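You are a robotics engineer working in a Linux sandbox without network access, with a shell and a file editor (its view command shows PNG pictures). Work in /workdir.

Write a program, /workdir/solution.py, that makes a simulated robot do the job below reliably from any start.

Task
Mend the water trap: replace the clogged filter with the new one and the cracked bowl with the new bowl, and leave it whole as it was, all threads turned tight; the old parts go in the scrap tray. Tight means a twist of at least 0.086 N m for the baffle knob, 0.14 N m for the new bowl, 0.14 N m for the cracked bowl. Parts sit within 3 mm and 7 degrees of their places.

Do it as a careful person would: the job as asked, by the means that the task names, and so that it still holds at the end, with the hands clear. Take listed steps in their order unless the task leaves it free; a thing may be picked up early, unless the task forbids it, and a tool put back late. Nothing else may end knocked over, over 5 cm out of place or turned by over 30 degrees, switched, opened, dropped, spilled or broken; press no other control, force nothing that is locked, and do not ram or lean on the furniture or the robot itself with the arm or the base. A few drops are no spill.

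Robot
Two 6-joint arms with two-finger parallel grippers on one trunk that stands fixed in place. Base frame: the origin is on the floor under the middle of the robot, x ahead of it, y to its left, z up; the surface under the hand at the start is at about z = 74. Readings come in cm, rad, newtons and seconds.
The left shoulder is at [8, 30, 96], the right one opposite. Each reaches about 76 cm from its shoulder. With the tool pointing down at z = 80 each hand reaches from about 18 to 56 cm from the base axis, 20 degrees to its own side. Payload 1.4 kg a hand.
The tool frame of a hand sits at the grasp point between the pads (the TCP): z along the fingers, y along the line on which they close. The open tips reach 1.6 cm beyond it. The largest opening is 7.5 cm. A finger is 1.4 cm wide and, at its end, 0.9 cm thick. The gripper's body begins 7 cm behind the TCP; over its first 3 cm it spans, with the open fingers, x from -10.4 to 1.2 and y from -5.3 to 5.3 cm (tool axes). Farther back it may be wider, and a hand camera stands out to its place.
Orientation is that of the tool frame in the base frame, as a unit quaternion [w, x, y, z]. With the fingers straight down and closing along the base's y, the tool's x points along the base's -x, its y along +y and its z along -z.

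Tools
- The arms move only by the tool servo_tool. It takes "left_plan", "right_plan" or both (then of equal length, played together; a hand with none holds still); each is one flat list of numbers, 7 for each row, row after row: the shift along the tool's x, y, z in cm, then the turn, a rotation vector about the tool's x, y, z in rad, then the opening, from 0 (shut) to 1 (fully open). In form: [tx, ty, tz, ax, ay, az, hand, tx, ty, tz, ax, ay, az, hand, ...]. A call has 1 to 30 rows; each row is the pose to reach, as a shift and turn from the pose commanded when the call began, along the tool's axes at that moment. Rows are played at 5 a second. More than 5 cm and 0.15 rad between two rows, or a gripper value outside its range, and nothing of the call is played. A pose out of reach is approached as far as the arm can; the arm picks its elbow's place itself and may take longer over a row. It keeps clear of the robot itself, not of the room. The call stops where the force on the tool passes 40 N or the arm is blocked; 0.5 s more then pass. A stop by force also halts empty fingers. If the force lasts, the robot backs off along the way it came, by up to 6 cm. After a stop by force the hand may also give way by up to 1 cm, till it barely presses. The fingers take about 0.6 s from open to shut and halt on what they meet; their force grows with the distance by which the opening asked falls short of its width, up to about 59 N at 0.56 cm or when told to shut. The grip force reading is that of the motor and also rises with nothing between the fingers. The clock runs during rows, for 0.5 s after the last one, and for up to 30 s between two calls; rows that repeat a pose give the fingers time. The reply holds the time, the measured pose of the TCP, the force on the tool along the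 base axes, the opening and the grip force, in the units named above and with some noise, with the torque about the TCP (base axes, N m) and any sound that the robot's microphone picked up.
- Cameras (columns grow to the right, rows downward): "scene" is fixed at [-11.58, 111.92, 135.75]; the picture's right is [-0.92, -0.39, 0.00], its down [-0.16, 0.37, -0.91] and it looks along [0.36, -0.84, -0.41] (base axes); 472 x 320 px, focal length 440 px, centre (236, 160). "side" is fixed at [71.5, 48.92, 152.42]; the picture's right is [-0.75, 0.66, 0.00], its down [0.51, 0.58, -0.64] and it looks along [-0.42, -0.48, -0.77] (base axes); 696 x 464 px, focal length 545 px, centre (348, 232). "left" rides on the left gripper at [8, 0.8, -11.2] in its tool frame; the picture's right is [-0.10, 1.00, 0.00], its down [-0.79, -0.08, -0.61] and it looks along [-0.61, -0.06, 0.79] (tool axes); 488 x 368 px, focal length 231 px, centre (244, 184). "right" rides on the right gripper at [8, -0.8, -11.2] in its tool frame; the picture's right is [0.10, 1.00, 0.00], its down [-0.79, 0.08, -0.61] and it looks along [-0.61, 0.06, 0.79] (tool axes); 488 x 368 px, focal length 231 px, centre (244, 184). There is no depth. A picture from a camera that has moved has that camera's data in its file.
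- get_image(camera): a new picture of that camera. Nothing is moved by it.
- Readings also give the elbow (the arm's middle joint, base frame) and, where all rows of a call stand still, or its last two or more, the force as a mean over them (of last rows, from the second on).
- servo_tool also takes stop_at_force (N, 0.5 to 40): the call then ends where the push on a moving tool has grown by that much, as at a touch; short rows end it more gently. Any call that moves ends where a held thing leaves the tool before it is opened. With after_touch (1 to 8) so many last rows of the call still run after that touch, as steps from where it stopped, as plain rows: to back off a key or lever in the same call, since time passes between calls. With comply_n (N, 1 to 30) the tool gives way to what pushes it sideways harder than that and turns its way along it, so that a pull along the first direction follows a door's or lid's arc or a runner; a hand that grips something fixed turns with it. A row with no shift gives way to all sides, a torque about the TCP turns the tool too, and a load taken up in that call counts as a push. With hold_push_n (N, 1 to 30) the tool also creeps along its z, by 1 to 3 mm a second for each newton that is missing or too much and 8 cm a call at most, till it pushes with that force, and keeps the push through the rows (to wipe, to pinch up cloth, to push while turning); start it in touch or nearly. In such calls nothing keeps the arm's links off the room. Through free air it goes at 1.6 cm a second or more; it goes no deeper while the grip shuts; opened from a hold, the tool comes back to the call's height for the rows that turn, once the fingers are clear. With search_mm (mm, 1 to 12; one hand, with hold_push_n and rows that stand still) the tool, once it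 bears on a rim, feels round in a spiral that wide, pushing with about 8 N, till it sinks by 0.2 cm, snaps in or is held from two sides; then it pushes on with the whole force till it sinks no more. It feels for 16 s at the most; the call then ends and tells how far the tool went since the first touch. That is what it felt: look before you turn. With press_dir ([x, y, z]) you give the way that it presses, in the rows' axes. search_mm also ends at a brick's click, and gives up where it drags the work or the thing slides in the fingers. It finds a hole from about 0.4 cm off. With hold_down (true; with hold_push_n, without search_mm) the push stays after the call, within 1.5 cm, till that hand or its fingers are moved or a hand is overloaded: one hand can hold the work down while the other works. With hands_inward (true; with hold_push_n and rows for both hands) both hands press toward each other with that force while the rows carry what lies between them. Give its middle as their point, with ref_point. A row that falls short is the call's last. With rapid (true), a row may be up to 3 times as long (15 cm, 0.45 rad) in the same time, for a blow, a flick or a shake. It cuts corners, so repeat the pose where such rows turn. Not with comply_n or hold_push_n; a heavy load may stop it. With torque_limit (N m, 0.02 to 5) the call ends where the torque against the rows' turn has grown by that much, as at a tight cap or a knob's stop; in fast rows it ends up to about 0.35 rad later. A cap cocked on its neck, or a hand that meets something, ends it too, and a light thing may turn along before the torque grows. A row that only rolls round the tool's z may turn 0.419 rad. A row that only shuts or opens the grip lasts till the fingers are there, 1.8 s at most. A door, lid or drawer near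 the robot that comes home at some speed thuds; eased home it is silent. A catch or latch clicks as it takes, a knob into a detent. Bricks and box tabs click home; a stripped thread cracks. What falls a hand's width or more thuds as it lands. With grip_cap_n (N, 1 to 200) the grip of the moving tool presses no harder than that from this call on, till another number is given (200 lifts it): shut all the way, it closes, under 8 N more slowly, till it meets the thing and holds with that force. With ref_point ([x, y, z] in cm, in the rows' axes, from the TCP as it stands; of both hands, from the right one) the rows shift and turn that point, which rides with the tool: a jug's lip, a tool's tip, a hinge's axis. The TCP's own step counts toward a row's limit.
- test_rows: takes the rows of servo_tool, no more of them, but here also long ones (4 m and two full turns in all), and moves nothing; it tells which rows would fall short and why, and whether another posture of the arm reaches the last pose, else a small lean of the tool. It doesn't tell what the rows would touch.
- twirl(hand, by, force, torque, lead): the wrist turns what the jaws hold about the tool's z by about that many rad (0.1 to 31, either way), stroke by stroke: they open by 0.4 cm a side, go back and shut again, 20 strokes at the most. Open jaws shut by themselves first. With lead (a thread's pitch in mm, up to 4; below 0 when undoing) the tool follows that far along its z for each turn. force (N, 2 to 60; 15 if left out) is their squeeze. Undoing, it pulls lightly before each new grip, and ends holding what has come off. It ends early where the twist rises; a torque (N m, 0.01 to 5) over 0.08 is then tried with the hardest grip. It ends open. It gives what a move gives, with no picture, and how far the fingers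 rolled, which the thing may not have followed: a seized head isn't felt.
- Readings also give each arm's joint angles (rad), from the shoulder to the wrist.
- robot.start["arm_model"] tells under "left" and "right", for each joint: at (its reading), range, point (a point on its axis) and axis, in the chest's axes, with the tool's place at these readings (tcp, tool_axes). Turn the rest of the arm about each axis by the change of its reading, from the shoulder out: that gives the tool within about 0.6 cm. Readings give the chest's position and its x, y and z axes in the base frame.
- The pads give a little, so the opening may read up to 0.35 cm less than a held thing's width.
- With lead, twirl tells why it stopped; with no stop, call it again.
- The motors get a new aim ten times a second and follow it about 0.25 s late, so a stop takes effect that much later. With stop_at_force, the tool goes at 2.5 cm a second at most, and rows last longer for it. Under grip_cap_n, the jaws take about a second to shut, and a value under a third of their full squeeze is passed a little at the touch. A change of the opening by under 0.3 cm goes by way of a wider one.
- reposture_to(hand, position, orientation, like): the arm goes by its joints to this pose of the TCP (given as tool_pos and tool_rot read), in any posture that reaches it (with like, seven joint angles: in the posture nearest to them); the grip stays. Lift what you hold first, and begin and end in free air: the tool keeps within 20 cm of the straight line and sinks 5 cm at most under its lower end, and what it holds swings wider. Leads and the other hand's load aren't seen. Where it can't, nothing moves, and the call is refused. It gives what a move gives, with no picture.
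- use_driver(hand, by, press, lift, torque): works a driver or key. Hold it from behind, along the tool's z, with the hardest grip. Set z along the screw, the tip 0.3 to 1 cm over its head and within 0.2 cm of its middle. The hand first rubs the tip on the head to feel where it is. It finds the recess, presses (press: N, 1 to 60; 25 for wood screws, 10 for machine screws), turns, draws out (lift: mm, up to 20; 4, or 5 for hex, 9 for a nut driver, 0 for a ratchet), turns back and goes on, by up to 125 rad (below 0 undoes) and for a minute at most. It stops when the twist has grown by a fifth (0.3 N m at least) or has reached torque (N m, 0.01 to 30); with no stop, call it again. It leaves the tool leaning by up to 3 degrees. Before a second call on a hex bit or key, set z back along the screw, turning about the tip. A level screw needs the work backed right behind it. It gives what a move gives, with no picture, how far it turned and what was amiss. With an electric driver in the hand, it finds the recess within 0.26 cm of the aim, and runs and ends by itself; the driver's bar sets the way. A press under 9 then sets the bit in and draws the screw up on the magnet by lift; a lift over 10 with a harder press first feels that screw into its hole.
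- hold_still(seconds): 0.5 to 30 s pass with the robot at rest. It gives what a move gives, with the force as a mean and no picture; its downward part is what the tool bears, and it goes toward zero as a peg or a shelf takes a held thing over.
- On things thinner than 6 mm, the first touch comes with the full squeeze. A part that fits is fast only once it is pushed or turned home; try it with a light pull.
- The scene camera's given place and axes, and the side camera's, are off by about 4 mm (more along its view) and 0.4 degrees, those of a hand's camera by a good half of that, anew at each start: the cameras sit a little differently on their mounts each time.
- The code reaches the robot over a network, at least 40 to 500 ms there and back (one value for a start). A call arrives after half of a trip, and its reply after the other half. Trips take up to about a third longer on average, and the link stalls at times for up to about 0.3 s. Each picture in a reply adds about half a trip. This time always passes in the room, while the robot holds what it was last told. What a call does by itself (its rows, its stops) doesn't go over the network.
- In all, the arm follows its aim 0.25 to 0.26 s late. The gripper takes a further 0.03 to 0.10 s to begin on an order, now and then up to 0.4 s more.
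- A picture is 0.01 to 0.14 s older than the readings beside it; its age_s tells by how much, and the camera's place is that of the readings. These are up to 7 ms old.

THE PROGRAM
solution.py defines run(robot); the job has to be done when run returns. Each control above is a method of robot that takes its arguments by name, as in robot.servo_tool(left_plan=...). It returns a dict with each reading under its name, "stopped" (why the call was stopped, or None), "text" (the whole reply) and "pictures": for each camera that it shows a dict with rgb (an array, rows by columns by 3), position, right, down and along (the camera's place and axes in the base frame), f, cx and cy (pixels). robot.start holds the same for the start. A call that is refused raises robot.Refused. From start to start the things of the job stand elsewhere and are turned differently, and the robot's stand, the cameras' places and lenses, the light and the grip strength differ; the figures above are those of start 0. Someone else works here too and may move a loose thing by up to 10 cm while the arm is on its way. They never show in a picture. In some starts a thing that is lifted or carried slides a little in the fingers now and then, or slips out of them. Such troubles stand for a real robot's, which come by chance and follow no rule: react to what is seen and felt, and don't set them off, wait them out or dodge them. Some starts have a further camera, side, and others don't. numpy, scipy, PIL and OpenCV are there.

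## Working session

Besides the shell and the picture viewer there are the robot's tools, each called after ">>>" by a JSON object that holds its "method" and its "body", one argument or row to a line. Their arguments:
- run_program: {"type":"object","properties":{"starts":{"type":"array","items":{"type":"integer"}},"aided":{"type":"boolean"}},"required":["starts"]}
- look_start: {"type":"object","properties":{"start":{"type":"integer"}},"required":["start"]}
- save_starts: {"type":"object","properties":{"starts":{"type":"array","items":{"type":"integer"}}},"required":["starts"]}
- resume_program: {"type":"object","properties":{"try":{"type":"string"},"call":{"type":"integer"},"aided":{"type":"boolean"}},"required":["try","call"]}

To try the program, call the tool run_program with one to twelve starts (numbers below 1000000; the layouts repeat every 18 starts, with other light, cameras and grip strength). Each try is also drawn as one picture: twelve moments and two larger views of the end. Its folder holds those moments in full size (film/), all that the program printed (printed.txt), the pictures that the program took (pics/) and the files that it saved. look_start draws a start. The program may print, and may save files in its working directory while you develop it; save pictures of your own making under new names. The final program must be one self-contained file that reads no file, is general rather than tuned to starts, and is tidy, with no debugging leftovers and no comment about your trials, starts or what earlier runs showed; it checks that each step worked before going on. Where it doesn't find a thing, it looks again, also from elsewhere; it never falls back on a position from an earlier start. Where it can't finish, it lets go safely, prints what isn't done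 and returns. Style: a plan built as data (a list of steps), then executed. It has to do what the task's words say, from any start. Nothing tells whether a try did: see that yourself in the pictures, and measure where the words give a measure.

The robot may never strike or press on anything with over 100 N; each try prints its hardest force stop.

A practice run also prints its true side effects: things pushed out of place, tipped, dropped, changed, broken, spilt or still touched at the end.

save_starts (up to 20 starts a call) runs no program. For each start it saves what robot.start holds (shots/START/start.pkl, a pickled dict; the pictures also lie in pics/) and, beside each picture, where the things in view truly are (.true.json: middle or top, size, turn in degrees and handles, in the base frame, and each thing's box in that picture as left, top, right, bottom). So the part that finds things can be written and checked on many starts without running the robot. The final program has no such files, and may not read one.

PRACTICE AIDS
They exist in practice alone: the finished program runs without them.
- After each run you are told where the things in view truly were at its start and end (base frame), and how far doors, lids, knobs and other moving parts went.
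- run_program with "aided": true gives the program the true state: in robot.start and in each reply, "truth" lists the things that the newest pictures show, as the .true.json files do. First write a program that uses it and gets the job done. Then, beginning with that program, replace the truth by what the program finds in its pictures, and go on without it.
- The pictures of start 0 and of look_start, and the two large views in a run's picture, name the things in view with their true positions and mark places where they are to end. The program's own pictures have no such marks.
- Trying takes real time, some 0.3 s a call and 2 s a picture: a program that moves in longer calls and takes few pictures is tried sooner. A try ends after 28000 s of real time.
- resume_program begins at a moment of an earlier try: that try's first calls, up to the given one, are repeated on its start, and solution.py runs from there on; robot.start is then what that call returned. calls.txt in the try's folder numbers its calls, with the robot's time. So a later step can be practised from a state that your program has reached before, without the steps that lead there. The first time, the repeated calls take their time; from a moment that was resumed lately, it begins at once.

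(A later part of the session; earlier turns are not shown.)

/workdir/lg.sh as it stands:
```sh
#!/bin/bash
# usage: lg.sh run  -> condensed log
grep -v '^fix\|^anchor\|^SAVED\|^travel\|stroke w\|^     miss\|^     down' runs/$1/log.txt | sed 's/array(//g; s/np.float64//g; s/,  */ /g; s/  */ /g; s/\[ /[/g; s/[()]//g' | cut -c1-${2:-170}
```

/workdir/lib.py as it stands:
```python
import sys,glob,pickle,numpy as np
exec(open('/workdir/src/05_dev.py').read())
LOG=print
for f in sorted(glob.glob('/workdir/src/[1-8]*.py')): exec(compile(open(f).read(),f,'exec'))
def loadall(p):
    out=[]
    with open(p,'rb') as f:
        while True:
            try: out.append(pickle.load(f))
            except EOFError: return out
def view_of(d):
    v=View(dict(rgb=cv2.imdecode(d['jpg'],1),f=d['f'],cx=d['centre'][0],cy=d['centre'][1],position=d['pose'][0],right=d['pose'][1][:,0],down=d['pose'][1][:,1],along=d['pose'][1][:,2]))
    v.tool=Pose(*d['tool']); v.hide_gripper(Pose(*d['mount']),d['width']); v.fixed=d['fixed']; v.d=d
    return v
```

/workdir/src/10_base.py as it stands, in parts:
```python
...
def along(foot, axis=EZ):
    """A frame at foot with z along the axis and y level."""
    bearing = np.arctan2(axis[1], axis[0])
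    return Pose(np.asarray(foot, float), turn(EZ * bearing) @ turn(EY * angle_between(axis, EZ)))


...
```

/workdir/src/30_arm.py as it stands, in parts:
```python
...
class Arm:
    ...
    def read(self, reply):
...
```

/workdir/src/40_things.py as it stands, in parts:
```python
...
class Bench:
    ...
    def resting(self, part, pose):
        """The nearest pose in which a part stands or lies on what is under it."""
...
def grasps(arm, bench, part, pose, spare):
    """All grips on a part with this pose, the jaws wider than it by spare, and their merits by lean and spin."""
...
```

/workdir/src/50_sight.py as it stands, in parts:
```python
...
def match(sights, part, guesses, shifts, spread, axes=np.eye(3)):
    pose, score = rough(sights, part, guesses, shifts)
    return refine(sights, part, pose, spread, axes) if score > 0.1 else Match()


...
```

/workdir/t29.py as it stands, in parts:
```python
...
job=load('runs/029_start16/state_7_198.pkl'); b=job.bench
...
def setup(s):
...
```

```bash
cd /workdir && ./lg.sh 031_start10 150 | awk '/===== 7/{c=1} c' | grep -v 'spot .* None None' | head -190
```

```text
===== 7 put the new filter on the stud
choose new filter 4.37 'left' [2.39 18.44 2.26] [-0.08 -0.29 -0.96] 2.2
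 confirm new filter q 0.23 shown 1.00 [0.77 0.66 -0. ] 'E[1.03 0.71 -0. ] t0'
spot new filter 0.33 [4.12 18.34 0.02] [-0.01 -0. 1. ] E[2.02 0.04 0.02] t0
choose new filter 5.20 'left' [4.14 18.44 2.26] [-0.08 -0.29 -0.96] 2.2
 confirm new filter q 0.94 shown 1.00 [-0.01 0.01 0.05] 'E[2.01 0.04 0.05] t0'
spot baffle knob 0.09 [-8.11 10.71 0.01] [0. 0. 1.] E[1.99 0.01 0. ] t0
spot new bowl 0.24 [7.98 10.76 0.03] [0.01 -0. 1. ] E[2.01 0.05 0.01] t0
NOTICED new bowl [6.05 10.73 0. ] [8.01 10.75 0. ]
choose new filter 5.20 'left' [4.13 18.44 2.26] [-0.08 -0.29 -0.96] 2.2
 confirm new filter q 0.95 shown 1.00 [0.01 0.02 0.02] 'E[2.01 0.04 0.02] t0'
spot baffle knob 0.09 [-8.11 10.72 0. ] [0. 0. 1.] E[1.99 0.02 -0.01] t0
 confirm new filter q 0.93 shown 1.00 [0. 0.01 0.04] 'E[2.01 0.04 0.04] t0'
 confirm new filter q 0.82 shown 1.00 [0. 0. 0.04] 'E[2.01 0.03 0.04] t0'
 gripped new filter 1.8
 confirm new filter q 0.60 shown 1.00 [0.05 0.01 -0.06] 'E[2.07 0.07 -0.06] t0'
 in hand new filter q 0.67 of 0.62 shift 0.00 err E[2.05 0.09 0.02] t0 w 1.80
 in hand new filter q 0.62 of 0.62 shift 0.01 err E[2.04 0.03 0.06] t0 w 1.80
 in hand new filter q 0.62 of 0.62 shift 0.01 err E[2.01 0.05 0.01] t0 w 1.80
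 in hand new filter q 0.55 of 0.62 shift 0.00 err E[2. -0.03 -0.01] t0 w 1.80
 dipped [-0.15 0.11 -0.74]
 in hand new filter q 0.60 of 0.62 shift 0.01 err E[2.01 -0. 0.01] t1 w 1.80
spot new bowl 0.20 [6. 10.67 0.17] [0. -0. 1.] E[0.01 -0.04 0.14] t0
NOTICED new bowl [8.01 10.75 0. ] [6.01 10.66 0. ]
 gauge new filter q 0.37 shown 1.90 [-0.03 0. 4.06] [0.01 -0.01] 'E[7.21 -1.4 4.26] t90'
search new filter [-4.97 1.51 0. ]
 gauge new filter q 0.37 shown 1.90 [-0.02 -0.01 4.09] [0.01 0. ] 'E[7.22 -1.4 4.29] t90'
spot new filter 0.36 [-11.15 2.39 1.03] [-0.88 0.48 0.01] E[-0. 0.06 0.04] t90
TROUBLE put the new filter on the stud the new filter did not go onto the trap
===== 7 put the new filter on the stud
choose new filter -inf None
choose new filter -0.03 'right' [-12.97 3.38 1.79] [0.58 -0.32 -0.75] 2.2
 confirm new filter q 0.67 shown 1.00 [0.06 -0.03 0.01] 'E[0.05 0.02 -0.06] t90'
no fix right pw 0.00
 confirm new filter q 0.49 shown 1.00 [0.21 -0.14 0.05] 'E[0.27 -0.12 -0.02] t90'
no fix right pw 0.00
 confirm new filter q 0.45 shown 1.00 [-0.25 0.2 0.13] 'E[0.02 0.09 0.07] t90'
choose new filter -inf None
choose new filter -0.05 'right' [-12.7 3.19 1.79] [0.58 -0.31 -0.75] 2.2
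 confirm new filter q 0.67 shown 1.00 [-0.26 0.17 0.05] 'E[0. 0.05 -0.02] t90'
no fix right pw 0.00
 confirm new filter q 0.48 shown 1.00 [0.04 -0.02 0.07] 'E[0.05 0.03 0. ] t90'
no fix right pw 0.00
 confirm new filter q 0.41 shown 1.00 [-0.04 0.04 0.16] 'E[-0. 0.06 0.1 ] t90'
choose new filter -inf None
choose new filter -0.06 'right' [-12.93 3.34 1.79] [0.58 -0.31 -0.75] 2.2
 confirm new filter q 0.66 shown 1.00 [-0.03 0.01 0.03] 'E[0.02 0.04 -0.04] t90'
no fix right pw 0.00
 confirm new filter q 0.48 shown 1.00 [0.01 0. 0.08] 'E[0.02 0.04 0.01] t90'
no fix right pw 0.00
 confirm new filter q 0.37 shown 1.00 [0.23 -0.07 0.06] 'E[0.26 -0.03 -0. ] t90'
choose new filter 3.89 'right' [-12.95 3.34 1.79] [0.59 -0.31 -0.75] 2.2
 confirm new filter q 0.67 shown 1.00 [0.03 -0.02 -0. ] 'E[0.06 0.02 -0.07] t90'
no fix right pw 0.00
 confirm new filter q 0.49 shown 1.00 [-0.04 -0.02 0.06] 'E[0.02 -0. 0. ] t90'
no fix right pw 0.00
 confirm new filter q 0.45 shown 1.00 [-0.1 0.14 0.15] 'E[-0.08 0.13 0.09] t90'
choose new filter 3.89 'right' [-12.95 3.3 1.79] [0.58 -0.31 -0.75] 2.2
 confirm new filter q 0.65 shown 1.00 [-0.07 0.07 0.1 ] 'E[-0.04 0.07 0.02] t90'
no fix right pw 0.00
 confirm new filter q 0.49 shown 1.00 [0.17 -0.14 0.06] 'E[0.13 -0.07 -0. ] t90'
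no fix right pw 0.00
 confirm new filter q 0.40 shown 1.00 [-0.07 0.02 0.15] 'E[0.06 -0.04 0.09] t90'
choose new filter 3.89 'right' [-12.84 3.24 1.79] [0.58 -0.31 -0.75] 2.2
 confirm new filter q 0.67 shown 1.00 [-0.05 0.08 -0.02] 'E[0.08 0.01 -0.09] t90'
no fix right pw 0.00
 confirm new filter q 0.49 shown 1.00 [-0.02 -0.03 0.01] 'E[0.06 -0.02 -0.04] t90'
no fix right pw 0.00
 confirm new filter q 0.47 shown 1.00 [-0.1 0.12 0.12] 'E[-0.05 0.09 0.05] t90'
no fix right pw 0.00
 gripped new filter 1.77
 confirm new filter q 0.44 shown 1.00 [-0.12 0.06 0.2 ] 'E[-0.22 0.04 0.16] t90'
no fix right pw 0.00
 in hand new filter q 0.34 of 0.45 shift 0.03 err E[-0.02 0.01 -0.07] t90 w 1.77
 in hand new filter q 0.78 of 0.45 shift 0.01 err E[0.13 0.01 0.14] t179 w 1.77
 in hand new filter q 0.81 of 0.45 shift 0.02 err E[0.09 -0.05 0.2 ] t179 w 1.77
 in hand new filter q 0.79 of 0.45 shift 0.02 err E[0.11 -0.01 0.13] t179 w 1.77
 dipped [0. -0.07 -0.04]
 dipped [-0.05 -0.18 -0.67]
 in hand new filter q 0.82 of 0.45 shift 0.01 err E[0.12 0.02 0.15] t179 w 1.77
 gauge new filter q 0.77 shown 1.88 [-0.06 -0.05 4.16] [0.01 -0. ] 'E[-0.02 0.06 -0.04] t180'
===== 8 put the baffle knob on the stud
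choose baffle knob 5.86 'right' [-10.14 10.8 1.96] [0.15 -0.26 -0.96] 2.2
 confirm baffle knob q 0.79 shown 1.00 [-0. 0.04 -0.03] 'E[0.01 0.04 -0.04] t0'
 confirm baffle knob q 0.00 shown 0.00 None
spot baffle knob 0.23 [-1.81 7.93 -0.03] [-0.01 -0. 1. ] E[0.08 0.03 -0.04] t0
choose baffle knob 4.63 'right' [-1.78 7.79 1.85] [0. 0. -1.] 2.2
 confirm baffle knob q 0.66 shown 1.00 [-0.01 -0.05 0.14] 'E[0.07 -0.02 0.13] t0'
 confirm baffle knob q 0.67 shown 1.00 [-0.01 0.04 0.06] 'E[0.06 0.01 0.05] t0'
 confirm baffle knob q 0.62 shown 1.00 [-0.01 -0.01 0.08] 'E[0.06 0. 0.07] t0'
choose baffle knob 4.55 'right' [-1.81 7.76 1.85] [0. 0. -1.] 2.2
 confirm baffle knob q 0.66 shown 1.00 [-0.01 0.02 0.07] 'E[0.05 0.02 0.06] t0'
 confirm baffle knob q 0.65 shown 1.00 [0.01 0. 0.07] 'E[0.07 0.02 0.06] t0'
 confirm baffle knob q 0.62 shown 1.00 [-0.01 -0.02 0.09] 'E[0.06 -0.01 0.08] t0'
choose baffle knob 5.24 'right' [-1.94 7.51 1.91] [0.08 0.29 -0.96] 2.2
 confirm baffle knob q 0.67 shown 1.00 [0. 0.1 -0.05] 'E[0.06 0.08 -0.06] t0'
 confirm baffle knob q 0.57 shown 1.00 [-0.01 -0.12 0.07] 'E[0.05 -0.03 0.06] t0'
 confirm baffle knob q 0.52 shown 0.96 [0.01 0.1 -0. ] 'E[0.06 0.07 -0.01] t0'
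 gripped baffle knob 2.52
 confirm baffle knob q 0.54 shown 0.99 [-0.03 -0.05 0.06] 'E[-0. -0.04 0.05] t0'
 in hand baffle knob q 0.48 of 0.56 shift 0.03 err E[0.01 0. -0.07] t0 w 2.53
 in hand baffle knob q 0.59 of 0.56 shift 0.03 err E[0.02 -0.03 0.03] t0 w 2.53
 in hand baffle knob q 0.58 of 0.56 shift 0.01 err E[0.07 -0.03 -0.01] t0 w 2.53
 in hand baffle knob q 0.59 of 0.56 shift 0.02 err E[0.08 -0.02 0.01] t0 w 2.53
 dipped [-0.04 -0.01 -0.16]
 dipped [-0.02 0.04 -0.21]
 in hand baffle knob q 0.62 of 0.56 shift 0.02 err E[0.06 -0.02 -0.01] t1 w 2.53
 head 540 [0. 0. 0.75] risen 0.115 still 0.289 rise [0.03 -0.04 0.5 ] E[0.48 0.06 -0.75] t0
 gauge baffle knob q 0.73 shown 2.00 [0.02 -0.04 7.23] [-0.02 0.03] 'E[-0.01 -0.06 0.02] t0'
===== 9 screw the baffle knob tight
strokes right 0.0 -1.5064753539049023 2.593524646095083
 [439 servo_tool t=1213] stopped in row 13 right hand: the torque grew by the amount asked; the commanded pose is now the measured one []
 [446 servo_tool t=1230] stopped in row 16 right hand: the torque grew by the amount asked; the commanded pose is now the measured one []
 gauge baffle knob q 0.74 shown 2.00 [0.04 0.04 6.61] [-0.01 0.02] 'E[0.02 -0.02 0. ] t0'
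===== 10 put the new bowl on the trap
choose new bowl 5.40 'right' [5.46 10.51 3.55] [0.5 0.14 -0.85] 2.2
 confirm new bowl q 0.70 shown 1.00 [0.04 0.08 0.03] 'E[0.04 0.02 0. ] t0'
 confirm new bowl q 0.74 shown 1.00 [0.03 0.02 0.02] 'E[0.05 0.03 -0. ] t0'
 confirm new bowl q 0.73 shown 1.00 [0.11 0.04 -0.03] 'E[0.18 0.07 -0.05] t0'
 gripped new bowl 4.06
 confirm new bowl q 0.71 shown 1.00 [-0.01 0.06 -0.03] 'E[0.22 0.09 -0.06] t0'
 in hand new bowl q 0.58 of 0.73 shift 0.02 err E[0.3 0.06 -0.02] t0 w 4.06
 in hand new bowl q 0.55 of 0.73 shift 0.06 err E[0.09 0.03 0. ] t0 w 3.99
 in hand new bowl q 0.53 of 0.73 shift 0.07 err E[0.06 0.01 0.05] t0 w 3.99
 in hand new bowl q 0.55 of 0.73 shift 0.07 err E[0.07 0.08 0.01] t0 w 3.99
 dipped [-0.19 -0.14 -0.6 ]
 in hand new bowl q 0.56 of 0.73 shift 0.07 err E[0.12 0.07 -0.01] t1 w 3.99
 in hand new bowl q 0.57 of 0.73 shift 0.05 err E[0.03 0.01 0.01] t0 w 3.99
 in hand new bowl q 0.57 of 0.73 shift 0.06 err E[0.08 0.08 -0.05] t0 w 3.99
 dipped [-0.08 -0.05 -0.22]
 dipped [-0.08 -0.05 -0.25]
 in hand new bowl q 0.54 of 0.73 shift 0.10 err E[0.07 0.01 -0.01] t0 w 3.99
SLID? new bowl sunk 0.57 tipped 0.63 [0.06 0.01 0.08 -0.01 0. 0. ] 'E[0.14 0.03 0.03] t0'
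TROUBLE put the new bowl on the trap the new bowl slid in the fingers and needs a new grip
 head 294 [0. 0. 0.] risen 0.261 still 0.073 rise [-0.12 -0.07 0.66] E[0.52 -0.02 0.05] t0
 in hand new bowl q 0.57 of 0.57 shift 0.04 err E[0.13 0.08 0.06] t1 w 3.99
 in hand new bowl q 0.62 of 0.57 shift 0.02 err E[0.13 0.13 0.07] t0 w 3.99
 confirm new bowl q 0.73 shown 1.00 [-0.06 -0.41 -0. ] 'E[0.04 0.09 -0.03] t0'
===== 10 put the new bowl on the trap
choose new bowl 5.84 'right' [-10.06 11.44 3.75] [0. 0. -1.] 2.2
 confirm new bowl q 0.69 shown 1.00 [-0.03 -0.05 0.09] 'E[0. 0.03 0.07] t0'
 confirm new bowl q 0.66 shown 1.00 [0.01 0.05 0.06] 'E[0.02 0.03 0.04] t0'
 confirm new bowl q 0.68 shown 1.00 [0.01 0.03 0.08] 'E[0.02 0.03 0.06] t0'
 gripped new bowl 4.11
 confirm new bowl q 0.69 shown 0.99 [-0.06 0.1 0.03] 'E[0.06 0.09 0.01] t0'
 in hand new bowl q 0.70 of 0.69 shift 0.01 err E[0.04 0.05 -0.06] t0 w 4.11
 in hand new bowl q 0.68 of 0.69 shift 0.03 err E[0.08 0.04 -0.01] t0 w 4.11
 in hand new bowl q 0.74 of 0.69 shift 0.02 err E[0.02 0.01 0.03] t0 w 4.11
 in hand new bowl q 0.75 of 0.69 shift 0.02 err E[-0.01 0.02 -0.05] t0 w 4.11
 dipped [-0.21 -0.1 -0.63]
 in hand new bowl q 0.71 of 0.69 shift 0.01 err E[0. 0.02 -0.02] t2 w 4.11
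 in hand new bowl q 0.69 of 0.69 shift 0.02 err E[0.04 0.03 -0.06] t0 w 4.11
 in hand new bowl q 0.68 of 0.69 shift 0.01 err E[0. -0.02 -0.08] t0 w 4.11
 dipped [-0.07 -0.09 -0.22]
 dipped [-0.06 -0.09 -0.25]
 in hand new bowl q 0.69 of 0.69 shift 0.02 err E[0.05 0.03 -0.02] t1 w 4.11
 head 143 [0. 0. 0.] risen 0.117 still 0.073 rise [-0.07 -0.05 0.54] E[0.52 -0.02 0.05] t0
 in hand new bowl q 0.68 of 0.69 shift 0.02 err E[0.06 0.02 -0.08] t0 w 4.11
 in hand new bowl q 0.68 of 0.69 shift 0.01 err E[0.06 0.04 -0.04] t0 w 4.11
 dipped [-0.07 -0.07 -0.25]
 dipped [-0.06 -0.09 -0.27]
 in hand new bowl q 0.68 of 0.69 shift 0.03 err E[0.02 0.03 -0.04] t1 w 4.11
 head 169 [0. 0. 0.] risen 0.139 still 0.082 rise [-0.12 -0.09 0.78] E[0.52 -0.02 0.05] t0
 in hand new bowl q 0.69 of 0.69 shift 0.02 err E[-0.01 0.05 -0.05] t0 w 4.11
 in hand new bowl q 0.65 of 0.69 shift 0.02 err E[0.03 -0.01 0.01] t1 w 4.11
 dipped [-0.08 -0.03 -0.21]
 dipped [-0.09 -0.03 -0.22]
 in hand new bowl q 0.72 of 0.69 shift 0.02 err E[-0.01 -0.01 -0.02] t1 w 4.11
 head 211 [0. 0. -0.05] risen 0.154 still 0.100 rise [0.09 0.04 0.88] E[0.52 -0.02 0.05] t0
 in hand new bowl q 0.68 of 0.69 shift 0.03 err E[0.03 0.02 -0.03] t1 w 4.11
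 in hand new bowl q 0.67 of 0.69 shift 0.02 err E[0.04 0.06 0.01] t0 w 4.11
 dipped [0.11 0.08 -0.23]
 dipped [0.13 0.06 -0.26]
 in hand new bowl q 0.72 of 0.69 shift 0.02 err E[0.03 -0. -0.04] t0 w 4.11
 head 227 [0. 0. 0.05] risen 0.120 still 0.063 rise [-0.1 -0.08 0.58] E[0.52 -0.02 0.05] t0
 in hand new bowl q 0.71 of 0.69 shift 0.02 err E[0.06 -0.02 -0.01] t0 w 4.11
 in hand new bowl q 0.68 of 0.69 shift 0.03 err E[-0.01 0.05 -0.03] t0 w 4.11
 dipped [0.06 0.01 -0.24]
 dipped [0.07 0.01 -0.27]
 in hand new bowl q 0.67 of 0.69 shift 0.03 err E[0.02 -0. -0.06] t0 w 4.11
 head 156 [0. 0. 0.05] risen 0.119 still 0.075 rise [-0.09 -0.06 0.66] E[0.52 -0.02 0.05] t0
 in hand new bowl q 0.66 of 0.69 shift 0.01 err E[-0. -0.02 -0.09] t0 w 4.11
 in hand new bowl q 0.68 of 0.69 shift 0.03 err E[0.02 0. -0.01] t1 w 4.11
 dipped [-0.04 -0.03 -0.23]
 dipped [-0.04 -0.03 -0.25]
 in hand new bowl q 0.70 of 0.69 shift 0.03 err E[0.06 -0. -0.04] t1 w 4.11
 head 220 [0. 0. 0.] risen 0.153 still 0.116 rise [-0.13 -0.1 0.77] E[0.52 -0.02 0.05] t0
 in hand new bowl q 0.66 of 0.69 shift 0.02 err E[0.01 -0.03 -0.04] t0 w 4.11
 in hand new bowl q 0.65 of 0.69 shift 0.02 err E[-0.02 0.02 -0.03] t1 w 4.11
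 dipped [-0.04 -0.01 -0.25]
```

```bash
cd /workdir && ./lg.sh 031_start10 150 | awk '/===== 7/{c=1} c' | grep -v 'spot .* None None' | sed -n '191,260p'; echo ......; grep -n 'fix left\|no fix left\|anchor\|travel left\|=====' runs/031_start10/log.txt | sed 's/  */ /g' | head -40
```

```text
 dipped [-0.04 -0.01 -0.26]
 in hand new bowl q 0.65 of 0.69 shift 0.03 err E[0.04 -0.01 -0.05] t0 w 4.11
 head 126 [0. 0. 0.05] risen 0.118 still 0.084 rise [-0.07 -0.06 0.51] E[0.52 -0.02 0.05] t0
TROUBLE put the new bowl on the trap the new bowl does not go over the stud
 head 163 [0. 0. 0.05] risen 0.136 still 0.087 rise [-0.13 -0.09 0.57] E[0.52 -0.02 0.05] t0
 in hand new bowl q 0.70 of 0.69 shift 0.03 err E[0.06 -0.01 -0.05] t1 w 4.11
 in hand new bowl q 0.63 of 0.69 shift 0.02 err E[0.02 0.09 -0.08] t1 w 4.11
 confirm new bowl q 0.64 shown 1.00 [-0.16 -0.17 0. ] 'E[0.05 0.01 -0.02] t0'
===== 10 put the new bowl on the trap
choose new bowl 5.92 'right' [-10.15 11.66 3.75] [0. 0. -1.] 2.2
 confirm new bowl q 0.66 shown 1.00 [-0.02 -0.01 0.07] 'E[0.03 -0.03 0.05] t0'
 confirm new bowl q 0.65 shown 1.00 [0.01 0.04 0.03] 'E[0.04 -0.01 0.01] t0'
 confirm new bowl q 0.69 shown 1.00 [-0.01 0.02 0.07] 'E[0.04 -0.04 0.05] t0'
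choose new bowl 5.92 'right' [-10.16 11.61 3.75] [0. 0. -1.] 2.2
 confirm new bowl q 0.66 shown 1.00 [-0. 0.04 0.06] 'E[0.03 -0.02 0.03] t0'
 confirm new bowl q 0.67 shown 1.00 [0.01 0.03 0.01] 'E[0.05 0. -0.01] t0'
 confirm new bowl q 0.69 shown 1.00 [-0.01 -0.01 0.11] 'E[0.04 -0.04 0.08] t0'
 gripped new bowl 4.08
 confirm new bowl q 0.67 shown 0.99 [-0.04 0.11 0.07] 'E[-0.04 0.05 0.04] t0'
 in hand new bowl q 0.70 of 0.67 shift 0.01 err E[-0.05 0.03 -0.05] t0 w 4.08
 in hand new bowl q 0.71 of 0.67 shift 0.02 err E[0.02 0.05 0.01] t1 w 4.08
 in hand new bowl q 0.69 of 0.67 shift 0.02 err E[0.01 -0. -0.06] t0 w 4.08
 in hand new bowl q 0.71 of 0.67 shift 0.02 err E[0.06 0.02 -0.04] t0 w 4.08
 in hand new bowl q 0.63 of 0.67 shift 0.02 err E[0.06 -0.03 -0.08] t0 w 4.08
 in hand new bowl q 0.67 of 0.67 shift 0.01 err E[-0. -0.02 -0.04] t0 w 4.08
 in hand new bowl q 0.70 of 0.67 shift 0.01 err E[0.03 -0.03 -0.03] t0 w 4.08
 dipped [-0.05 -0.03 -0.37]
 in hand new bowl q 0.72 of 0.67 shift 0.03 err E[0.06 0.06 -0.08] t1 w 4.08
 gauge new bowl q 0.53 shown 2.00 [-0.03 0.05 3.46] [0. -0.01] 'E[-0. 0. 0.03] t0'
===== 11 screw the new bowl tight
strokes right 0.0 -1.5050677231582583 2.5949322768417273
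 [753 servo_tool t=1803] stopped in row 4 right hand: the torque grew by the amount asked; the commanded pose is now the measured one []
 [760 servo_tool t=1821] stopped in row 19 right hand: the torque grew by the amount asked; the commanded pose is now the measured one []
 gauge new bowl q 0.52 shown 2.00 [-0.02 0.03 3.06] [0. -0.01] 'E[-0.01 0.01 0.03] t0'
===== 12 check that the old parts are in the tray
search scrap tray [-4.7 -13.01 1.2 ]
spot scrap tray 0.28 [-4.55 -13.14 -0.24] [-0.06 -0.01 1. ] E[-0.11 -0.15 -0.24] t0
===== 13 take the hands clear
......
1:===== 0 find the trap, the tray and the new parts
3:travel left [-21. 42. 23.] yaw -0.0 lift 1 short 0.00
10:anchor [ 7.92 -9.93 0. ] [2403.38 2495.75 2626.64]
17:anchor [0. 0. 0.] [2721.69 2882.04 3044.81]
19:travel left [-10.92 11.93 15. ] yaw -0.0 lift 1 short 0.00
20:fix left pw 0.88 n 723 surprise 1 [ 0.38 -0.05 -0.12] [ 1.12 -1.59 3.06]
21:travel left [-10.92 17.93 15. ] yaw -0.9 lift 1 short 0.00
22:fix left pw 0.58 n 263 surprise 26 [-0.07 -0.26 0.58] [ 2.07 0.02 -0.26]
23:travel left [-19.92 16.93 18. ] yaw 0.2 lift 1 short 0.00
24:fix left pw 0.68 n 180 surprise 6 [ 0.23 0.16 -0.33] [-0.39 0.11 -0.03]
25:anchor [0. 0. 0.] [2177.47 2253.36 2273.24]
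26:travel left [-7.92 23.93 16. ] yaw 0.5 lift 1 short 0.00
27:fix left pw 0.86 n 656 surprise 3 [-0.03 0.02 0.05] [-0.33 -0.18 0.21]
28:travel left [-8.92 37.92 17. ] yaw -0.6 lift 1 short 0.00
29:fix left pw 0.55 n 107 surprise 5 [ 0.15 0.06 -0.36] [-1.08 -0.02 0.04]
30:travel left [-21.92 36.92 20. ] yaw 0.1 lift 1 short 0.00
31:fix left pw 0.45 n 329 surprise 224 [ 2.17 0.1 -0.27] [-0.55 -0.16 -0.15]
32:anchor [0. 0. 0.] [2252.2 2303.52 2390.91]
37:===== 1 unscrew the cracked bowl
39:travel left [-28.92 51.92 23. ] yaw -0.0 lift 1 short 0.00
62:===== 2 put the cracked bowl in the scrap tray
70:===== 3 unscrew the baffle knob
108:===== 4 set the baffle knob aside
117:===== 5 put the clogged filter in the scrap tray
150:===== 6 measure the bare stud
160:===== 7 put the new filter on the stud
164:travel left [ 2.39 18.44 10.5 ] yaw 1.3 lift 1 short 0.00
165:fix left pw 0.64 n 920 surprise 5 [0.08 0.02 0.14] [0.61 0.49 0.08]
169:travel left [ 4.14 18.44 10.5 ] yaw 1.3 lift 1 short 0.00
170:fix left pw 0.67 n 956 surprise 1 [-0. -0.01 0.02] [0.12 0.1 0.02]
177:travel left [ 4.13 18.44 10.5 ] yaw 1.3 lift 1 short 0.00
178:fix left pw 0.69 n 943 surprise 1 [ 0.02 -0.01 -0.03] [0.03 0.03 0. ]
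182:fix left pw 0.74 n 876 surprise 0 [-0.02 -0.01 0. ] [ 0.1 -0.03 0. ]
184:fix left pw 0.74 n 1064 surprise 3 [-0.02 -0.05 -0.09] [-0.02 0.05 0.03]
186:fix left pw 0.75 n 1077 surprise 11 [0.03 0.07 0.03] [ 0.03 -0. 0.08]
189:fix left pw 0.67 n 852 surprise 1 [ 0.03 0.04 -0.03] [0.05 0.07 0.06]
191:travel left [-5.04 1.44 10.85] yaw 1.3 lift 2 short 0.00
192:fix left pw 0.79 n 942 surprise 1 [ 0.09 -0.03 0.03] [0.12 0. 0.05]
196:fix left pw 0.78 n 956 surprise 3 [-0.08 -0.04 0.04] [-0.07 0.16 -0.03]
201:fix left pw 0.80 n 957 surprise 6 [ 0.07 0.03 -0.03] [ 0.09 -0.06 0.05]
```

```bash
cd /workdir && python3 - <<'EOF'
import glob,re
for f in sorted(glob.glob('runs/02[6-9]*/log.txt')+glob.glob('runs/03*/log.txt')):
    cnt={'left':0,'right':0}; out=[]; anc=[]
    for l in open(f):
        m=re.match(r'fix (\w+) pw ([\d.]+) n (\d+) surprise (\d+) \[(.*?)\] \[(.*?)\]',l)
        if m:
            g=[float(x) for x in m[5].split()]; cnt[m[1]]+=1
            if cnt[m[1]]>1 and (int(m[4])>40 or max(abs(g[0]),abs(g[1]))>0.55): out.append('   #%d '%cnt[m[1]]+re.sub(' +',' ',l.strip()))
        m=re.match(r'anchor \[(.*?)\] \[(.*?)\]',l)
        if m:
            s=[float(x) for x in m[2].split()]; anc.append('%s:%d'%('/'.join('%d'%round(float(x)/1.98) for x in m[1].split()[:2]),s[-1]-s[-2]))
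    print(f[5:-8],sum(cnt.values()),' '.join(anc)); print('\n'.join(out),end='\n' if out else '')
EOF
```

```text
027_start13 138 -1/3:249 0/0:235 0/-1:310 0/0:302 0/0:305 0/0:321 0/0:266 0/0:241
027_start16 209 -1/3:223 0/0:171 0/0:250 0/0:281
027_start4 308 1/2:250 0/0:259 0/0:247 0/0:331 0/0:239 0/0:312 0/0:268 0/0:222 0/0:217 0/0:297 0/1:255 0/0:229 0/0:125 0/0:109 0/0:172 0/0:207 0/0:325 0/0:343 0/0:77 0/0:58 0/0:221 0/0:303 0/0:251 0/0:231 0/0:121 0/0:139 0/0:170 0/0:205 0/0:326 0/0:345 0/1:44 0/0:26 0/0:223 0/0:298 0/0:237 0/0:226 0/0:107 0/0:98 0/0:173 0/0:207 0/0:326 0/0:343 0/0:49 0/0:34 0/0:221 0/0:296 0/0:238 0/0:194 1/1:88 0/0:80 0/0:171 0/0:206 0/0:330 0/0:340 0/0:44 0/0:45 0/0:218 0/0:295 0/0:196 0/0:199 0/0:89 0/0:81 0/0:161 0/0:203 0/0:328 0/0:344 0/0:46 0/0:46
   #11 fix right pw 0.70 n 415 surprise 312 [0.04 1.86 0. ] [-0.06 -0.08 -0.01]
   #12 fix right pw 0.70 n 415 surprise 312 [0.04 1.86 0. ] [-0.06 -0.08 -0.01]
   #18 fix right pw 0.74 n 392 surprise 317 [ 0.01 1.96 -0.03] [-0.09 -0.11 -0. ]
   #25 fix right pw 0.49 n 217 surprise 333 [-0.57 -0.38 -0.73] [3.21 2.13 2.03]
   #33 fix right pw 0.74 n 395 surprise 373 [-0.01 1.96 -0.03] [ 0.09 -0.09 -0.03]
   #40 fix right pw 0.52 n 315 surprise 284 [-0.19 2.06 -0.04] [-0.08 -0.36 -0.27]
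   #48 fix right pw 0.71 n 356 surprise 337 [ 0.01 1.99 -0.1 ] [0.15 0.01 0. ]
   #49 fix right pw 0.71 n 122 surprise 147 [ 0.38 1.31 -1.37] [ 2.52 1.73 -0.3 ]
   #55 fix right pw 0.53 n 187 surprise 544 [ 2.56 0.53 -2.22] [6.06 3.39 3.61]
   #63 fix right pw 0.73 n 359 surprise 361 [-0.03 1.96 -0.12] [ 0.17 -0.12 -0.02]
   #64 fix right pw 0.73 n 315 surprise 353 [-0.07 1.97 -0.14] [ 0.23 -0.27 -0.02]
   #65 fix right pw 0.51 n 353 surprise 197 [ 2.01 0.17 -0.1 ] [-0.03 0.19 -0. ]
   #66 fix right pw 0.57 n 353 surprise 197 [ 2.01 0.17 -0.1 ] [-0.03 0.19 -0. ]
   #71 fix right pw 0.46 n 207 surprise 258 [-0.43 -0.87 -0.93] [3.57 2.24 2.39]
   #80 fix right pw 0.69 n 247 surprise 283 [-0.01 1.97 -0.14] [ 0.2 -0.09 -0.02]
   #81 fix right pw 0.71 n 247 surprise 283 [-0.01 1.97 -0.14] [ 0.2 -0.09 -0.02]
   #91 fix right pw 0.47 n 147 surprise 407 [ 1.99 2.03 -0.22] [ 0.2 -0.07 0.04]
   #92 fix right pw 0.67 n 75 surprise 47 [ 0.6 0.56 -1.61] [2.9 0.97 0.55]
027_start6 343 4/0:229 0/0:258 0/1:106 0/0:163 0/0:107 0/0:155 0/0:231 0/0:230 0/0:91 0/0:117 0/0:63 0/0:124 0/0:187 0/0:187 0/0:58 0/0:65 0/0:108 0/0:145 0/0:225 0/0:235 0/0:140 0/0:109 0/0:68 0/0:129 0/0:193 0/0:169 0/0:63 0/0:69 0/0:104 0/0:145 0/0:227 0/0:236 0/0:139 0/0:109 0/0:65 0/0:128 0/0:191 0/0:179 0/0:51 0/0:90 0/0:99 0/0:139 0/0:223 0/0:247 0/0:92 0/0:120 0/0:67 0/0:130 0/0:192 0/0:157 0/0:59 0/0:66 0/0:106 0/0:138 0/0:223 0/0:250 0/0:94 0/0:117 0/0:64 0/0:127 0/0:187 0/0:157 0/0:62 0/0:67 0/0:105 0/0:142 0/0:223 0/0:239 0/0:94 0/0:119 0/0:65 0/0:127 0/0:189 0/0:176 0/0:59 0/0:69
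   #5 fix right pw 0.46 n 150 surprise 112 [ 2.01 -0.04 0.02] [ 0.32 0.2 -0.04]
   #6 fix left pw 0.48 n 136 surprise 220 [-2.51 -2.91 1.58] [ 3.19 -3.03 2.19]
   #7 fix left pw 0.51 n 251 surprise 219 [ 1.96 0.07 -0.02] [ 0.07 -0.09 0.05]
   #58 fix left pw 0.53 n 215 surprise 283 [-0.06 -1.93 0.04] [ 0.13 -0.04 -0.06]
   #59 fix left pw 0.57 n 215 surprise 283 [-0.06 -1.93 0.04] [ 0.13 -0.04 -0.06]
   #117 fix right pw 0.47 n 293 surprise 373 [ 2.15 -0.16 -0. ] [0.11 0.21 0.25]
   #118 fix right pw 0.57 n 82 surprise 365 [ 2.78 2.23 -3.64] [ 2.94 -3.12 1.67]
   #120 fix right pw 0.55 n 69 surprise 347 [ 0.72 0.2 -0.76] [5.63 2.09 1.75]
   #67 fix left pw 0.55 n 72 surprise 258 [2.07 0.06 0.26] [ 0.34 0. -0.04]
   #144 fix right pw 0.47 n 92 surprise 197 [ 0.01 -2.05 -0.01] [0.24 0.06 0.01]
   #151 fix right pw 0.49 n 277 surprise 402 [ 2.01 -0.09 0.07] [-0.15 0.18 -0.13]
   #158 fix right pw 0.46 n 116 surprise 405 [ 0.31 0.85 -0.54] [4.24 1.09 0.3 ]
   #159 fix right pw 0.58 n 73 surprise 641 [ 1.94 0.73 -1.42] [5.76 2.7 3.27]
   #171 fix right pw 0.52 n 128 surprise 403 [ 0.34 0.8 -0.72] [4.44 1.1 0.31]
   #172 fix right pw 0.45 n 295 surprise 402 [ 2.12 -0.12 -0.03] [0.09 0.22 0.2 ]
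   #173 fix right pw 0.56 n 107 surprise 302 [-3.54 1.76 1.59] [-2.59 -5.57 -1.21]
   #175 fix right pw 0.51 n 70 surprise 405 [ 0.58 0.02 -0.99] [5.94 1.24 1.93]
   #186 fix right pw 0.46 n 113 surprise 400 [ 0.29 0.81 -0.56] [4.24 0.98 0.29]
028_start13 128 -1/3:250 0/0:236 0/-1:310 0/0:303 0/0:302 0/0:319 0/0:264 0/0:234 0/0:308 0/0:319 0/0:267 0/0:220
   #78 fix left pw 0.83 n 1284 surprise 74 [-0.11 -0.21 -0.01] [-0.06 -0.12 -0.26]
028_start6 54 4/0:219 0/0:241 0/1:111 0/0:159
   #6 fix right pw 0.53 n 74 surprise 299 [ 3.74 -1.33 -1.61] [6.16 1.84 3.17]
029_start0 108 -4/5:130 0/0:100 1/0:316 0/0:324
029_start16 64 -1/3:221 0/0:169 0/0:248 0/0:276
029_start4 123 1/2:249 0/0:259 0/0:258 0/0:320 0/0:251 0/0:325 0/0:264 0/0:270
   #11 fix right pw 0.74 n 431 surprise 336 [ 0. 1.92 -0.02] [-0.04 -0.1 -0.01]
029_start6 148 4/0:232 0/0:238 0/1:115 0/0:167
   #6 fix right pw 0.53 n 116 surprise 428 [ 3.73 -0.89 0.67] [4.25 4.6 1.87]
031_start1 110 -3/2:245 0/0:272 0/0:304 0/0:269
031_start10 198 4/-5:130 0/0:162 0/0:19 0/0:87
   #6 fix left pw 0.45 n 329 surprise 224 [ 2.17 0.1 -0.27] [-0.55 -0.16 -0.15]
031_start14 62 -3/2:206 0/0:251 -1/0:304 0/0:293
031_start16 112 -1/3:228 0/0:177 0/0:254 0/0:282
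031_start2 130 -4/-3:320 0/0:317 0/0:214 0/0:187 0/0:317 0/0:307 0/0:209 0/0:184
   #47 fix left pw 0.85 n 1597 surprise 54 [-0.11 -0.11 0.02] [ 0.12 0.05 -0.24]
031_start5 120 1/5:152 0/0:135 0/-1:239 0/0:274 0/0:229 0/0:289 0/0:192 0/0:166
   #8 fix right pw 0.56 n 105 surprise 48 [0.83 1.24 0.58] [-0.48 1.52 0.15]
```

```bash
cd /workdir && cat > t31.py <<'EOF'
from lib import *
run,tag=sys.argv[1],int(sys.argv[2]); lo,hi=int(sys.argv[3]),int(sys.argv[4])
V=loadall(f'runs/{run}/views.pkl'); C={c[0]:c for c in loadall(f'runs/{run}/calls.pkl')}
V={d['n']:d for d in V}
for n in range(lo,hi):
    if n in V: d=V[n]; print(n,'   LOOK tag',d['tag'],d['hand'],d['tool'][0],'axis',d['tool'][1][:,2],'fixed',d['fixed'],'q',d['q'])
    elif n in C:
        _,name,k,r=C[n]; h='left' if 'left_plan' in k else 'right'
        print(n,name,h,len(k.get(h+'_plan',[]))//7,np.array(r[h+'_tool_pos']),'F',np.array(r[h+'_ft_force']),'w',r[h+'_width'])
EOF
grep -n 'SAVED' runs/031_start10/log.txt | cut -c1-60; python3 t31.py 031_start10 8 325 365
```

```text
2:SAVED 0 at call 0 t=0 cpu 1
38:SAVED 1 at call 26 t=70 cpu 15
63:SAVED 2 at call 65 t=202 cpu 20
71:SAVED 3 at call 73 t=222 cpu 23
109:SAVED 4 at call 158 t=498 cpu 35
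118:SAVED 5 at call 165 t=513 cpu 38
151:SAVED 6 at call 186 t=561 cpu 48
161:SAVED 7 at call 191 t=575 cpu 49
228:SAVED 7 at call 238 t=689 cpu 64
312:SAVED 8 at call 312 t=830 cpu 79
379:SAVED 9 at call 368 t=940 cpu 91
414:SAVED 10 at call 456 t=1250 cpu 106
480:SAVED 10 at call 510 t=1347 cpu 115
658:SAVED 10 at call 670 t=1604 cpu 134
722:SAVED 11 at call 723 t=1696 cpu 142
745:SAVED 12 at call 770 t=1845 cpu 149
753:SAVED 13 at call 775 t=1861 cpu 150
325    LOOK tag 8 right [-2.32  7.78  1.66] axis [-0.01 -0.01 -1.  ] fixed True q [ 0.67  1.31  0.57  1.29  1.6  -1.14]
326 servo_tool right 7 [48.15 -2.42 81.04] F [-3.5 -2.7  0.3] w 4.76
327 servo_tool right 5 [48.55 -2.21 81.47] F [-0.8 -1.   1.4] w 4.76
328    LOOK tag 8 right [-1.92  8.05  6.09] axis [ 0.  0. -1.] fixed True q [ 0.67  1.34  0.34  1.47  1.6  -1.14]
329 servo_tool right 5 [48.62 -2.36 80.2 ] F [ 5.1  4.9 -0.1] w 4.76
330    LOOK tag 8 right [-1.95  7.84  4.7 ] axis [ 0. -0. -1.] fixed True q [ 0.67  1.29  0.48  1.37  1.61 -1.14]
331 servo_tool right 6 [48.2  -2.51 77.04] F [-7.4 -5.7  2.9] w 4.75
332 servo_tool right 1 [48.2  -2.5  77.12] F [-1.3 -1.7  0.5] w 4.76
333    LOOK tag 8 right [-2.31  7.6   1.69] axis [-0.02 -0.01 -1.  ] fixed True q [ 0.67  1.31  0.57  1.29  1.6  -1.14]
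334 servo_tool right 7 [48.46 -2.41 81.18] F [-0.5  0.   0.5] w 4.76
335 servo_tool right 16 [48.24 -2.45 85.69] F [6.4 5.3 0.2] w 4.76
336    LOOK tag 8 right [-2.27  7.65 10.45] axis [ 0.07  0.28 -0.96] fixed True q [ 0.58  0.95  0.91  1.07  1.4  -0.69]
337 servo_tool right 8 [48.25 -2.31 80.01] F [0.5 1.2 2.9] w 4.76
338    LOOK tag 8 right [-2.17  7.75  4.89] axis [ 0.07  0.29 -0.96] fixed True q [ 0.58  1.    1.03  0.9   1.39 -0.68]
339 servo_tool right 6 [48.36 -2.48 77.18] F [-0.3 -0.1  2.3] w 4.76
340 servo_tool right 1 [48.34 -2.39 77.26] F [ 0.  -0.2  0.7] w 4.76
341    LOOK tag 8 right [-2.11  7.56  2.07] axis [ 0.08  0.28 -0.96] fixed True q [ 0.57  1.03  1.09  0.81  1.4  -0.68]
342 servo_tool right 3 [48.34 -2.37 77.28] F [-0.3  0.5 -0.2] w 2.52
343    LOOK tag 8 right [-2.1   7.55  2.08] axis [ 0.08  0.28 -0.96] fixed True q [ 0.57  1.03  1.09  0.81  1.4  -0.68]
344 servo_tool right 7 [48.34 -2.51 81.29] F [-0.3 -0.2 -2. ] w 2.53
345    LOOK tag 8 right [-2.17  7.49  6.02] axis [ 0.07  0.28 -0.96] fixed True q [ 0.57  0.98  1.02  0.93  1.4  -0.68]
346 servo_tool right 13 [45.23 -8.92 88.41] F [4.4 3.3 0.2] w 2.53
347    LOOK tag 8 right [-5.27  1.25 13.32] axis [ 0.07  0.29 -0.96] fixed True q [ 0.49  0.65  1.32  0.98  1.38 -0.78]
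348 servo_tool right 6 [45.25 -9.13 86.05] F [0.2 0.9 2.7] w 2.53
349 servo_tool right 4 [45.34 -8.97 85.09] F [-0.1  0.   1.4] w 2.53
350 servo_tool right 1 [45.36 -8.97 85.14] F [ 0.7  0.8 -0.1] w 2.53
351    LOOK tag 8 right [-5.11  1.16 10.09] axis [ 0.07  0.28 -0.96] fixed True q [ 0.49  0.69  1.39  0.87  1.38 -0.77]
352 servo_tool right 4 [45.45 -9.03 85.15] F [-0.5  1.2 -0.9] w 2.53
353    LOOK tag 8 right [-5.02  1.07 10.1 ] axis [ 0.08  0.28 -0.96] fixed True q [ 0.49  0.69  1.39  0.87  1.39 -0.77]
354 servo_tool right 4 [45.4  -8.92 85.15] F [ 1.3 -0.1 -0.6] w 2.53
355 servo_tool right 9 [45.21 -8.9  84.56] F [-1.1  0.   2. ] w 2.53
356 servo_tool right 8 [45.23 -8.87 84.52] F [-2.1 -2.   3.5] w 2.53
357    LOOK tag 8 right [-5.12  1.08  9.49] axis [ 0.07  0.27 -0.96] fixed True q [ 0.49  0.7   1.39  0.87  1.39 -0.77]
358 servo_tool right 4 [45.31 -8.95 85.12] F [-0.4  0.8 -3.7] w 2.53
359    LOOK tag 8 right [-5.09  1.04  9.99] axis [ 0.07  0.27 -0.96] fixed True q [ 0.49  0.7   1.38  0.89  1.39 -0.77]
360 servo_tool right 3 [45.21 -8.82 84.29] F [ 0.5 -1.9  1. ] w 2.53
361 servo_tool right 1 [45.28 -8.88 84.32] F [-0.3 -0.6 -0.6] w 2.53
362 servo_tool right 3 [45.29 -8.89 84.33] F [ 2.7  1.4 -0.2] w 4.12
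363 servo_tool right 7 [45.3  -9.11 88.49] F [-0.4  0.8 -2.3] w 4.12
364 servo_tool right 13 [45.26 -8.9  87.36] F [-6.8 -3.9 -1.5] w 7.49
```

```bash
cd /workdir && cat >> t31.py <<'EOF'
if len(sys.argv)>5:
    for n in range(lo,hi):
        if n in V:
            T={t['name']:t for t in V[n]['truth'] if 'centre' in t}
            print(n,*[(T[k]['centre'],T[k]['foot_top_z'],T[k]['tilt'],T[k]['yaw']) for k in (sys.argv[5],'water trap head') if k in T])
EOF
python3 t31.py 031_start10 10 538 572 'new bowl'; python3 t31.py 031_start10 10 705 723 'new bowl'
```

```text
538 servo_tool right 1 [45.46 -9.29 83.31] F [ 0.3  0.  -0.9] w 4.11
539    LOOK tag 10 right [-5.02  0.94  8.01] axis [-0.   -0.01 -1.  ] fixed True q [ 0.58  0.9   1.12  1.14  1.61 -0.97]
540 servo_tool right 4 [45.61 -9.05 83.27] F [-0.5 -0.1  0.3] w 4.11
541 servo_tool right 4 [45.42 -9.11 83.3 ] F [-3.1 -2.   0. ] w 4.11
542 servo_tool right 4 [45.51 -9.04 83.27] F [-0.5 -1.1 -0.8] w 4.11
543    LOOK tag 10 right [-4.96  1.09  7.99] axis [-0. -0. -1.] fixed True q [ 0.58  0.9   1.13  1.14  1.6  -0.97]
544 servo_tool right 4 [45.64 -8.89 83.27] F [-1.1  0.8 -1. ] w 4.11
545 servo_tool right 4 [45.39 -8.99 83.33] F [ 0.   0.1 -0.9] w 4.11
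546 servo_tool right 4 [45.38 -8.92 83.33] F [ 0.9  0.4 -0.4] w 4.11
547 servo_tool right 4 [45.41 -8.89 83.33] F [ 1.6  0.9 -0.3] w 4.11
548 servo_tool right 4 [45.52 -8.86 83.31] F [ 2.6  1.5 -0.7] w 4.11
549 servo_tool right 4 [45.49 -9.02 83.35] F [-1.1 -1.8 -1. ] w 4.11
550 servo_tool right 8 [45.37 -9.09 82.81] F [-1.9 -0.7  3.7] w 4.11
551 servo_tool right 8 [45.38 -9.11 82.79] F [-2.9 -2.6  3.4] w 4.11
552    LOOK tag 10 right [-5.    0.95  7.55] axis [-0.01 -0.02 -1.  ] fixed True q [ 0.58  0.91  1.12  1.14  1.61 -0.97]
553 servo_tool right 4 [45.35 -9.2  83.48] F [ 0.3 -0.2 -1.4] w 4.11
554    LOOK tag 10 right [-5.08  0.9   8.09] axis [-0.01 -0.02 -1.  ] fixed True q [ 0.58  0.9   1.12  1.16  1.61 -0.97]
555 servo_tool right 4 [45.57 -8.99 84.11] F [-5.6 -3.1 -0.6] w 4.11
556 servo_tool right 4 [45.68 -9.   83.35] F [0.1 0.5 1.8] w 4.11
557 servo_tool right 1 [45.64 -8.93 83.4 ] F [-0.3 -0.7  0. ] w 4.11
558    LOOK tag 10 right [-4.8   1.23  8.09] axis [-0. -0. -1.] fixed True q [ 0.58  0.91  1.09  1.16  1.6  -0.97]
559 servo_tool right 4 [45.88 -8.88 83.41] F [ 2.   0.3 -0.2] w 4.11
560 servo_tool right 4 [45.85 -8.87 83.41] F [-0.5  0.  -0.4] w 4.11
561 servo_tool right 4 [45.68 -9.05 83.45] F [-2.3 -2.6 -0.8] w 4.11
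562 servo_tool right 4 [45.74 -9.   83.43] F [-0.8  0.   0.8] w 4.11
563 servo_tool right 4 [45.79 -9.03 83.43] F [-0.6 -0.8 -0.2] w 4.11
564    LOOK tag 10 right [-4.7   1.15  8.13] axis [ 0.   -0.01 -1.  ] fixed True q [ 0.58  0.91  1.09  1.15  1.61 -0.97]
565 servo_tool right 4 [45.79 -9.01 83.44] F [-0.6 -0.6 -0.6] w 4.11
566 servo_tool right 9 [45.59 -9.08 82.78] F [-3.5 -3.1  4.2] w 4.11
567 servo_tool right 8 [45.57 -9.04 82.76] F [-1.7 -1.6  3.8] w 4.11
568    LOOK tag 10 right [-4.84  1.05  7.54] axis [-0.01 -0.02 -1.  ] fixed True q [ 0.58  0.93  1.09  1.15  1.61 -0.97]
569 servo_tool right 4 [45.38 -9.21 83.6 ] F [-0.3  0.6 -2.9] w 4.11
570    LOOK tag 10 right [-4.96  0.96  8.32] axis [-0.02 -0.02 -1.  ] fixed True q [ 0.58  0.92  1.07  1.19  1.61 -0.97]
571 servo_tool right 4 [45.2  -8.9  84.32] F [ 5.8  4.  -0.5] w 4.11
539 ([45.4, -8.7, 82.9], [79.3, 86.5], 0, -133.0) ([45.0, -8.5, 78.7], [75.0, 82.5], 0, -91.0)
543 ([45.5, -8.5, 82.9], [79.2, 86.5], 0, -133.0) ([45.0, -8.5, 78.7], [75.0, 82.5], 0, -91.0)
552 ([45.4, -8.7, 82.4], [78.8, 86.0], 1, -133.0) ([45.0, -8.5, 78.7], [75.0, 82.5], 0, -91.0)
554 ([45.4, -8.7, 82.9], [79.3, 86.6], 1, -133.0) ([45.0, -8.5, 78.7], [75.0, 82.5], 0, -91.0)
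558 ([45.6, -8.4, 83.0], [79.3, 86.6], 0, -133.0) ([45.0, -8.5, 78.7], [75.0, 82.5], 0, -91.0)
564 ([45.7, -8.5, 83.0], [79.4, 86.6], 0, -133.0) ([45.0, -8.5, 78.7], [75.0, 82.5], 0, -91.0)
568 ([45.6, -8.6, 82.4], [78.8, 86.0], 1, -133.0) ([45.0, -8.5, 78.7], [75.0, 82.5], 0, -91.0)
570 ([45.5, -8.7, 83.2], [79.5, 86.8], 1, -133.0) ([45.0, -8.5, 78.7], [75.0, 82.5], 0, -91.0)
705 servo_tool right 6 [45.54 -8.97 84.4 ] F [-0.7  0.5  0.8] w 4.08
706 servo_tool right 4 [45.64 -8.9  83.36] F [-0.4  0.8  1.1] w 4.08
707 servo_tool right 1 [45.64 -8.9  83.37] F [-0.9 -1.1 -0.7] w 4.08
708    LOOK tag 10 right [-4.85  1.3   8.1 ] axis [-0. -0. -1.] fixed True q [ 0.58  0.91  1.1   1.15  1.6  -0.96]
709 servo_tool right 4 [45.73 -8.82 83.4 ] F [0.5 1.2 0.1] w 4.08
710 servo_tool right 4 [45.63 -8.91 83.4 ] F [ 0.2  0.2 -0.6] w 4.08
711 servo_tool right 4 [45.46 -9.02 83.43] F [-2.5 -1.7 -1.4] w 4.08
712 servo_tool right 4 [45.63 -8.87 83.4 ] F [-0.7 -0.7 -1.3] w 4.08
713    LOOK tag 10 right [-4.82  1.29  8.11] axis [-0. -0. -1.] fixed True q [ 0.58  0.91  1.1   1.15  1.6  -0.96]
714 servo_tool right 9 [45.48 -9.01 82.71] F [-1.6 -0.6  0.8] w 4.08
715    LOOK tag 10 right [-4.99  1.18  7.45] axis [-0.01 -0.01 -1.  ] fixed True q [ 0.58  0.92  1.1   1.15  1.6  -0.96]
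716 servo_tool right 1 [45.5  -9.01 82.75] F [ 1.8  0.9 -0.3] w 4.08
717 servo_tool right 3 [45.49 -9.03 82.76] F [-0.3 -0.1  0.1] w 5.65
718 servo_tool right 8 [45.53 -9.14 88.94] F [-0.3 -0.2 -1.9] w 5.65
719 servo_tool right 11 [45.46 -8.89 89.14] F [5.8 4.7 0.4] w 7.51
720    LOOK tag 10 right [-4.99  1.24 13.82] axis [-0.01 -0.   -1.  ] fixed True q [ 0.6   0.78  1.1   1.28  1.6  -1.37]
721 servo_tool right 30 [43.24 -8.61 88.88] F [-3.2 -1.3  0.2] w 7.51
722 servo_tool right 9 [45.65 -8.3  88.81] F [-2.  -0.8 -0.2] w 7.51
708 ([45.6, -8.4, 82.9], [79.3, 86.5], 0, -118.0) ([45.0, -8.5, 78.7], [75.0, 82.5], 0, -91.0)
713 ([45.6, -8.4, 82.9], [79.3, 86.5], 0, -118.0) ([45.0, -8.5, 78.7], [75.0, 82.5], 0, -91.0)
715 ([45.4, -8.6, 82.3], [78.6, 85.9], 1, -118.0) ([45.0, -8.5, 78.7], [75.0, 82.5], 0, -91.0)
720 ([45.5, -8.5, 82.0], [78.4, 85.6], 0, -118.0) ([45.0, -8.5, 78.7], [75.0, 82.5], 0, -91.0)
```

```bash
cd /workdir && cat > t32.py <<'EOF'
import sys
argv=sys.argv; sys.argv=sys.argv[:1]
exec(open('t29.py').read().split("if __name__")[0])
name=argv[1]
B=setup(14); part=b.parts[name]
for n in ('new filter','new bowl'):
    if n!=name: b.parts[n].pose=None
b.tray.pose=None
for x in (15,16.5,18,19.5,21):
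    row=''
    for y in range(0,52,4):
        for a in job.arms: a.calibration.board=np.array([45.5,5,75.])
        part.pose=b.resting(part,along(np.array([x,y,75.])-[45.5,5,75]))
        best=0
        for k,spare in ((2,2.2),(1,1.3)):
            if any(np.isfinite(grasps(a,b,part,part.pose,spare)[1]).any() for a in job.arms): best=k; break
        row+=' %d'%best
    print(x,row)
EOF
python3 t32.py 'new filter'; python3 t32.py 'new bowl'
```

```text
15  0 0 0 0 0 0 0 0 0 0 0 0 0
16.5  0 0 0 0 0 0 0 0 0 0 0 0 0
18  0 0 0 0 0 0 0 0 0 0 0 0 0
19.5  0 0 0 0 0 0 0 0 0 0 0 0 0
21  2 2 2 2 2 2 2 2 2 2 2 2 2
15  0 0 0 0 0 0 0 0 0 0 0 0 0
16.5  0 0 0 0 0 0 0 0 0 0 0 0 0
18  0 0 0 0 0 0 0 0 0 0 0 0 0
19.5  0 0 0 0 0 0 0 0 0 0 0 0 0
21  2 2 2 2 2 2 2 2 2 2 2 2 2
```

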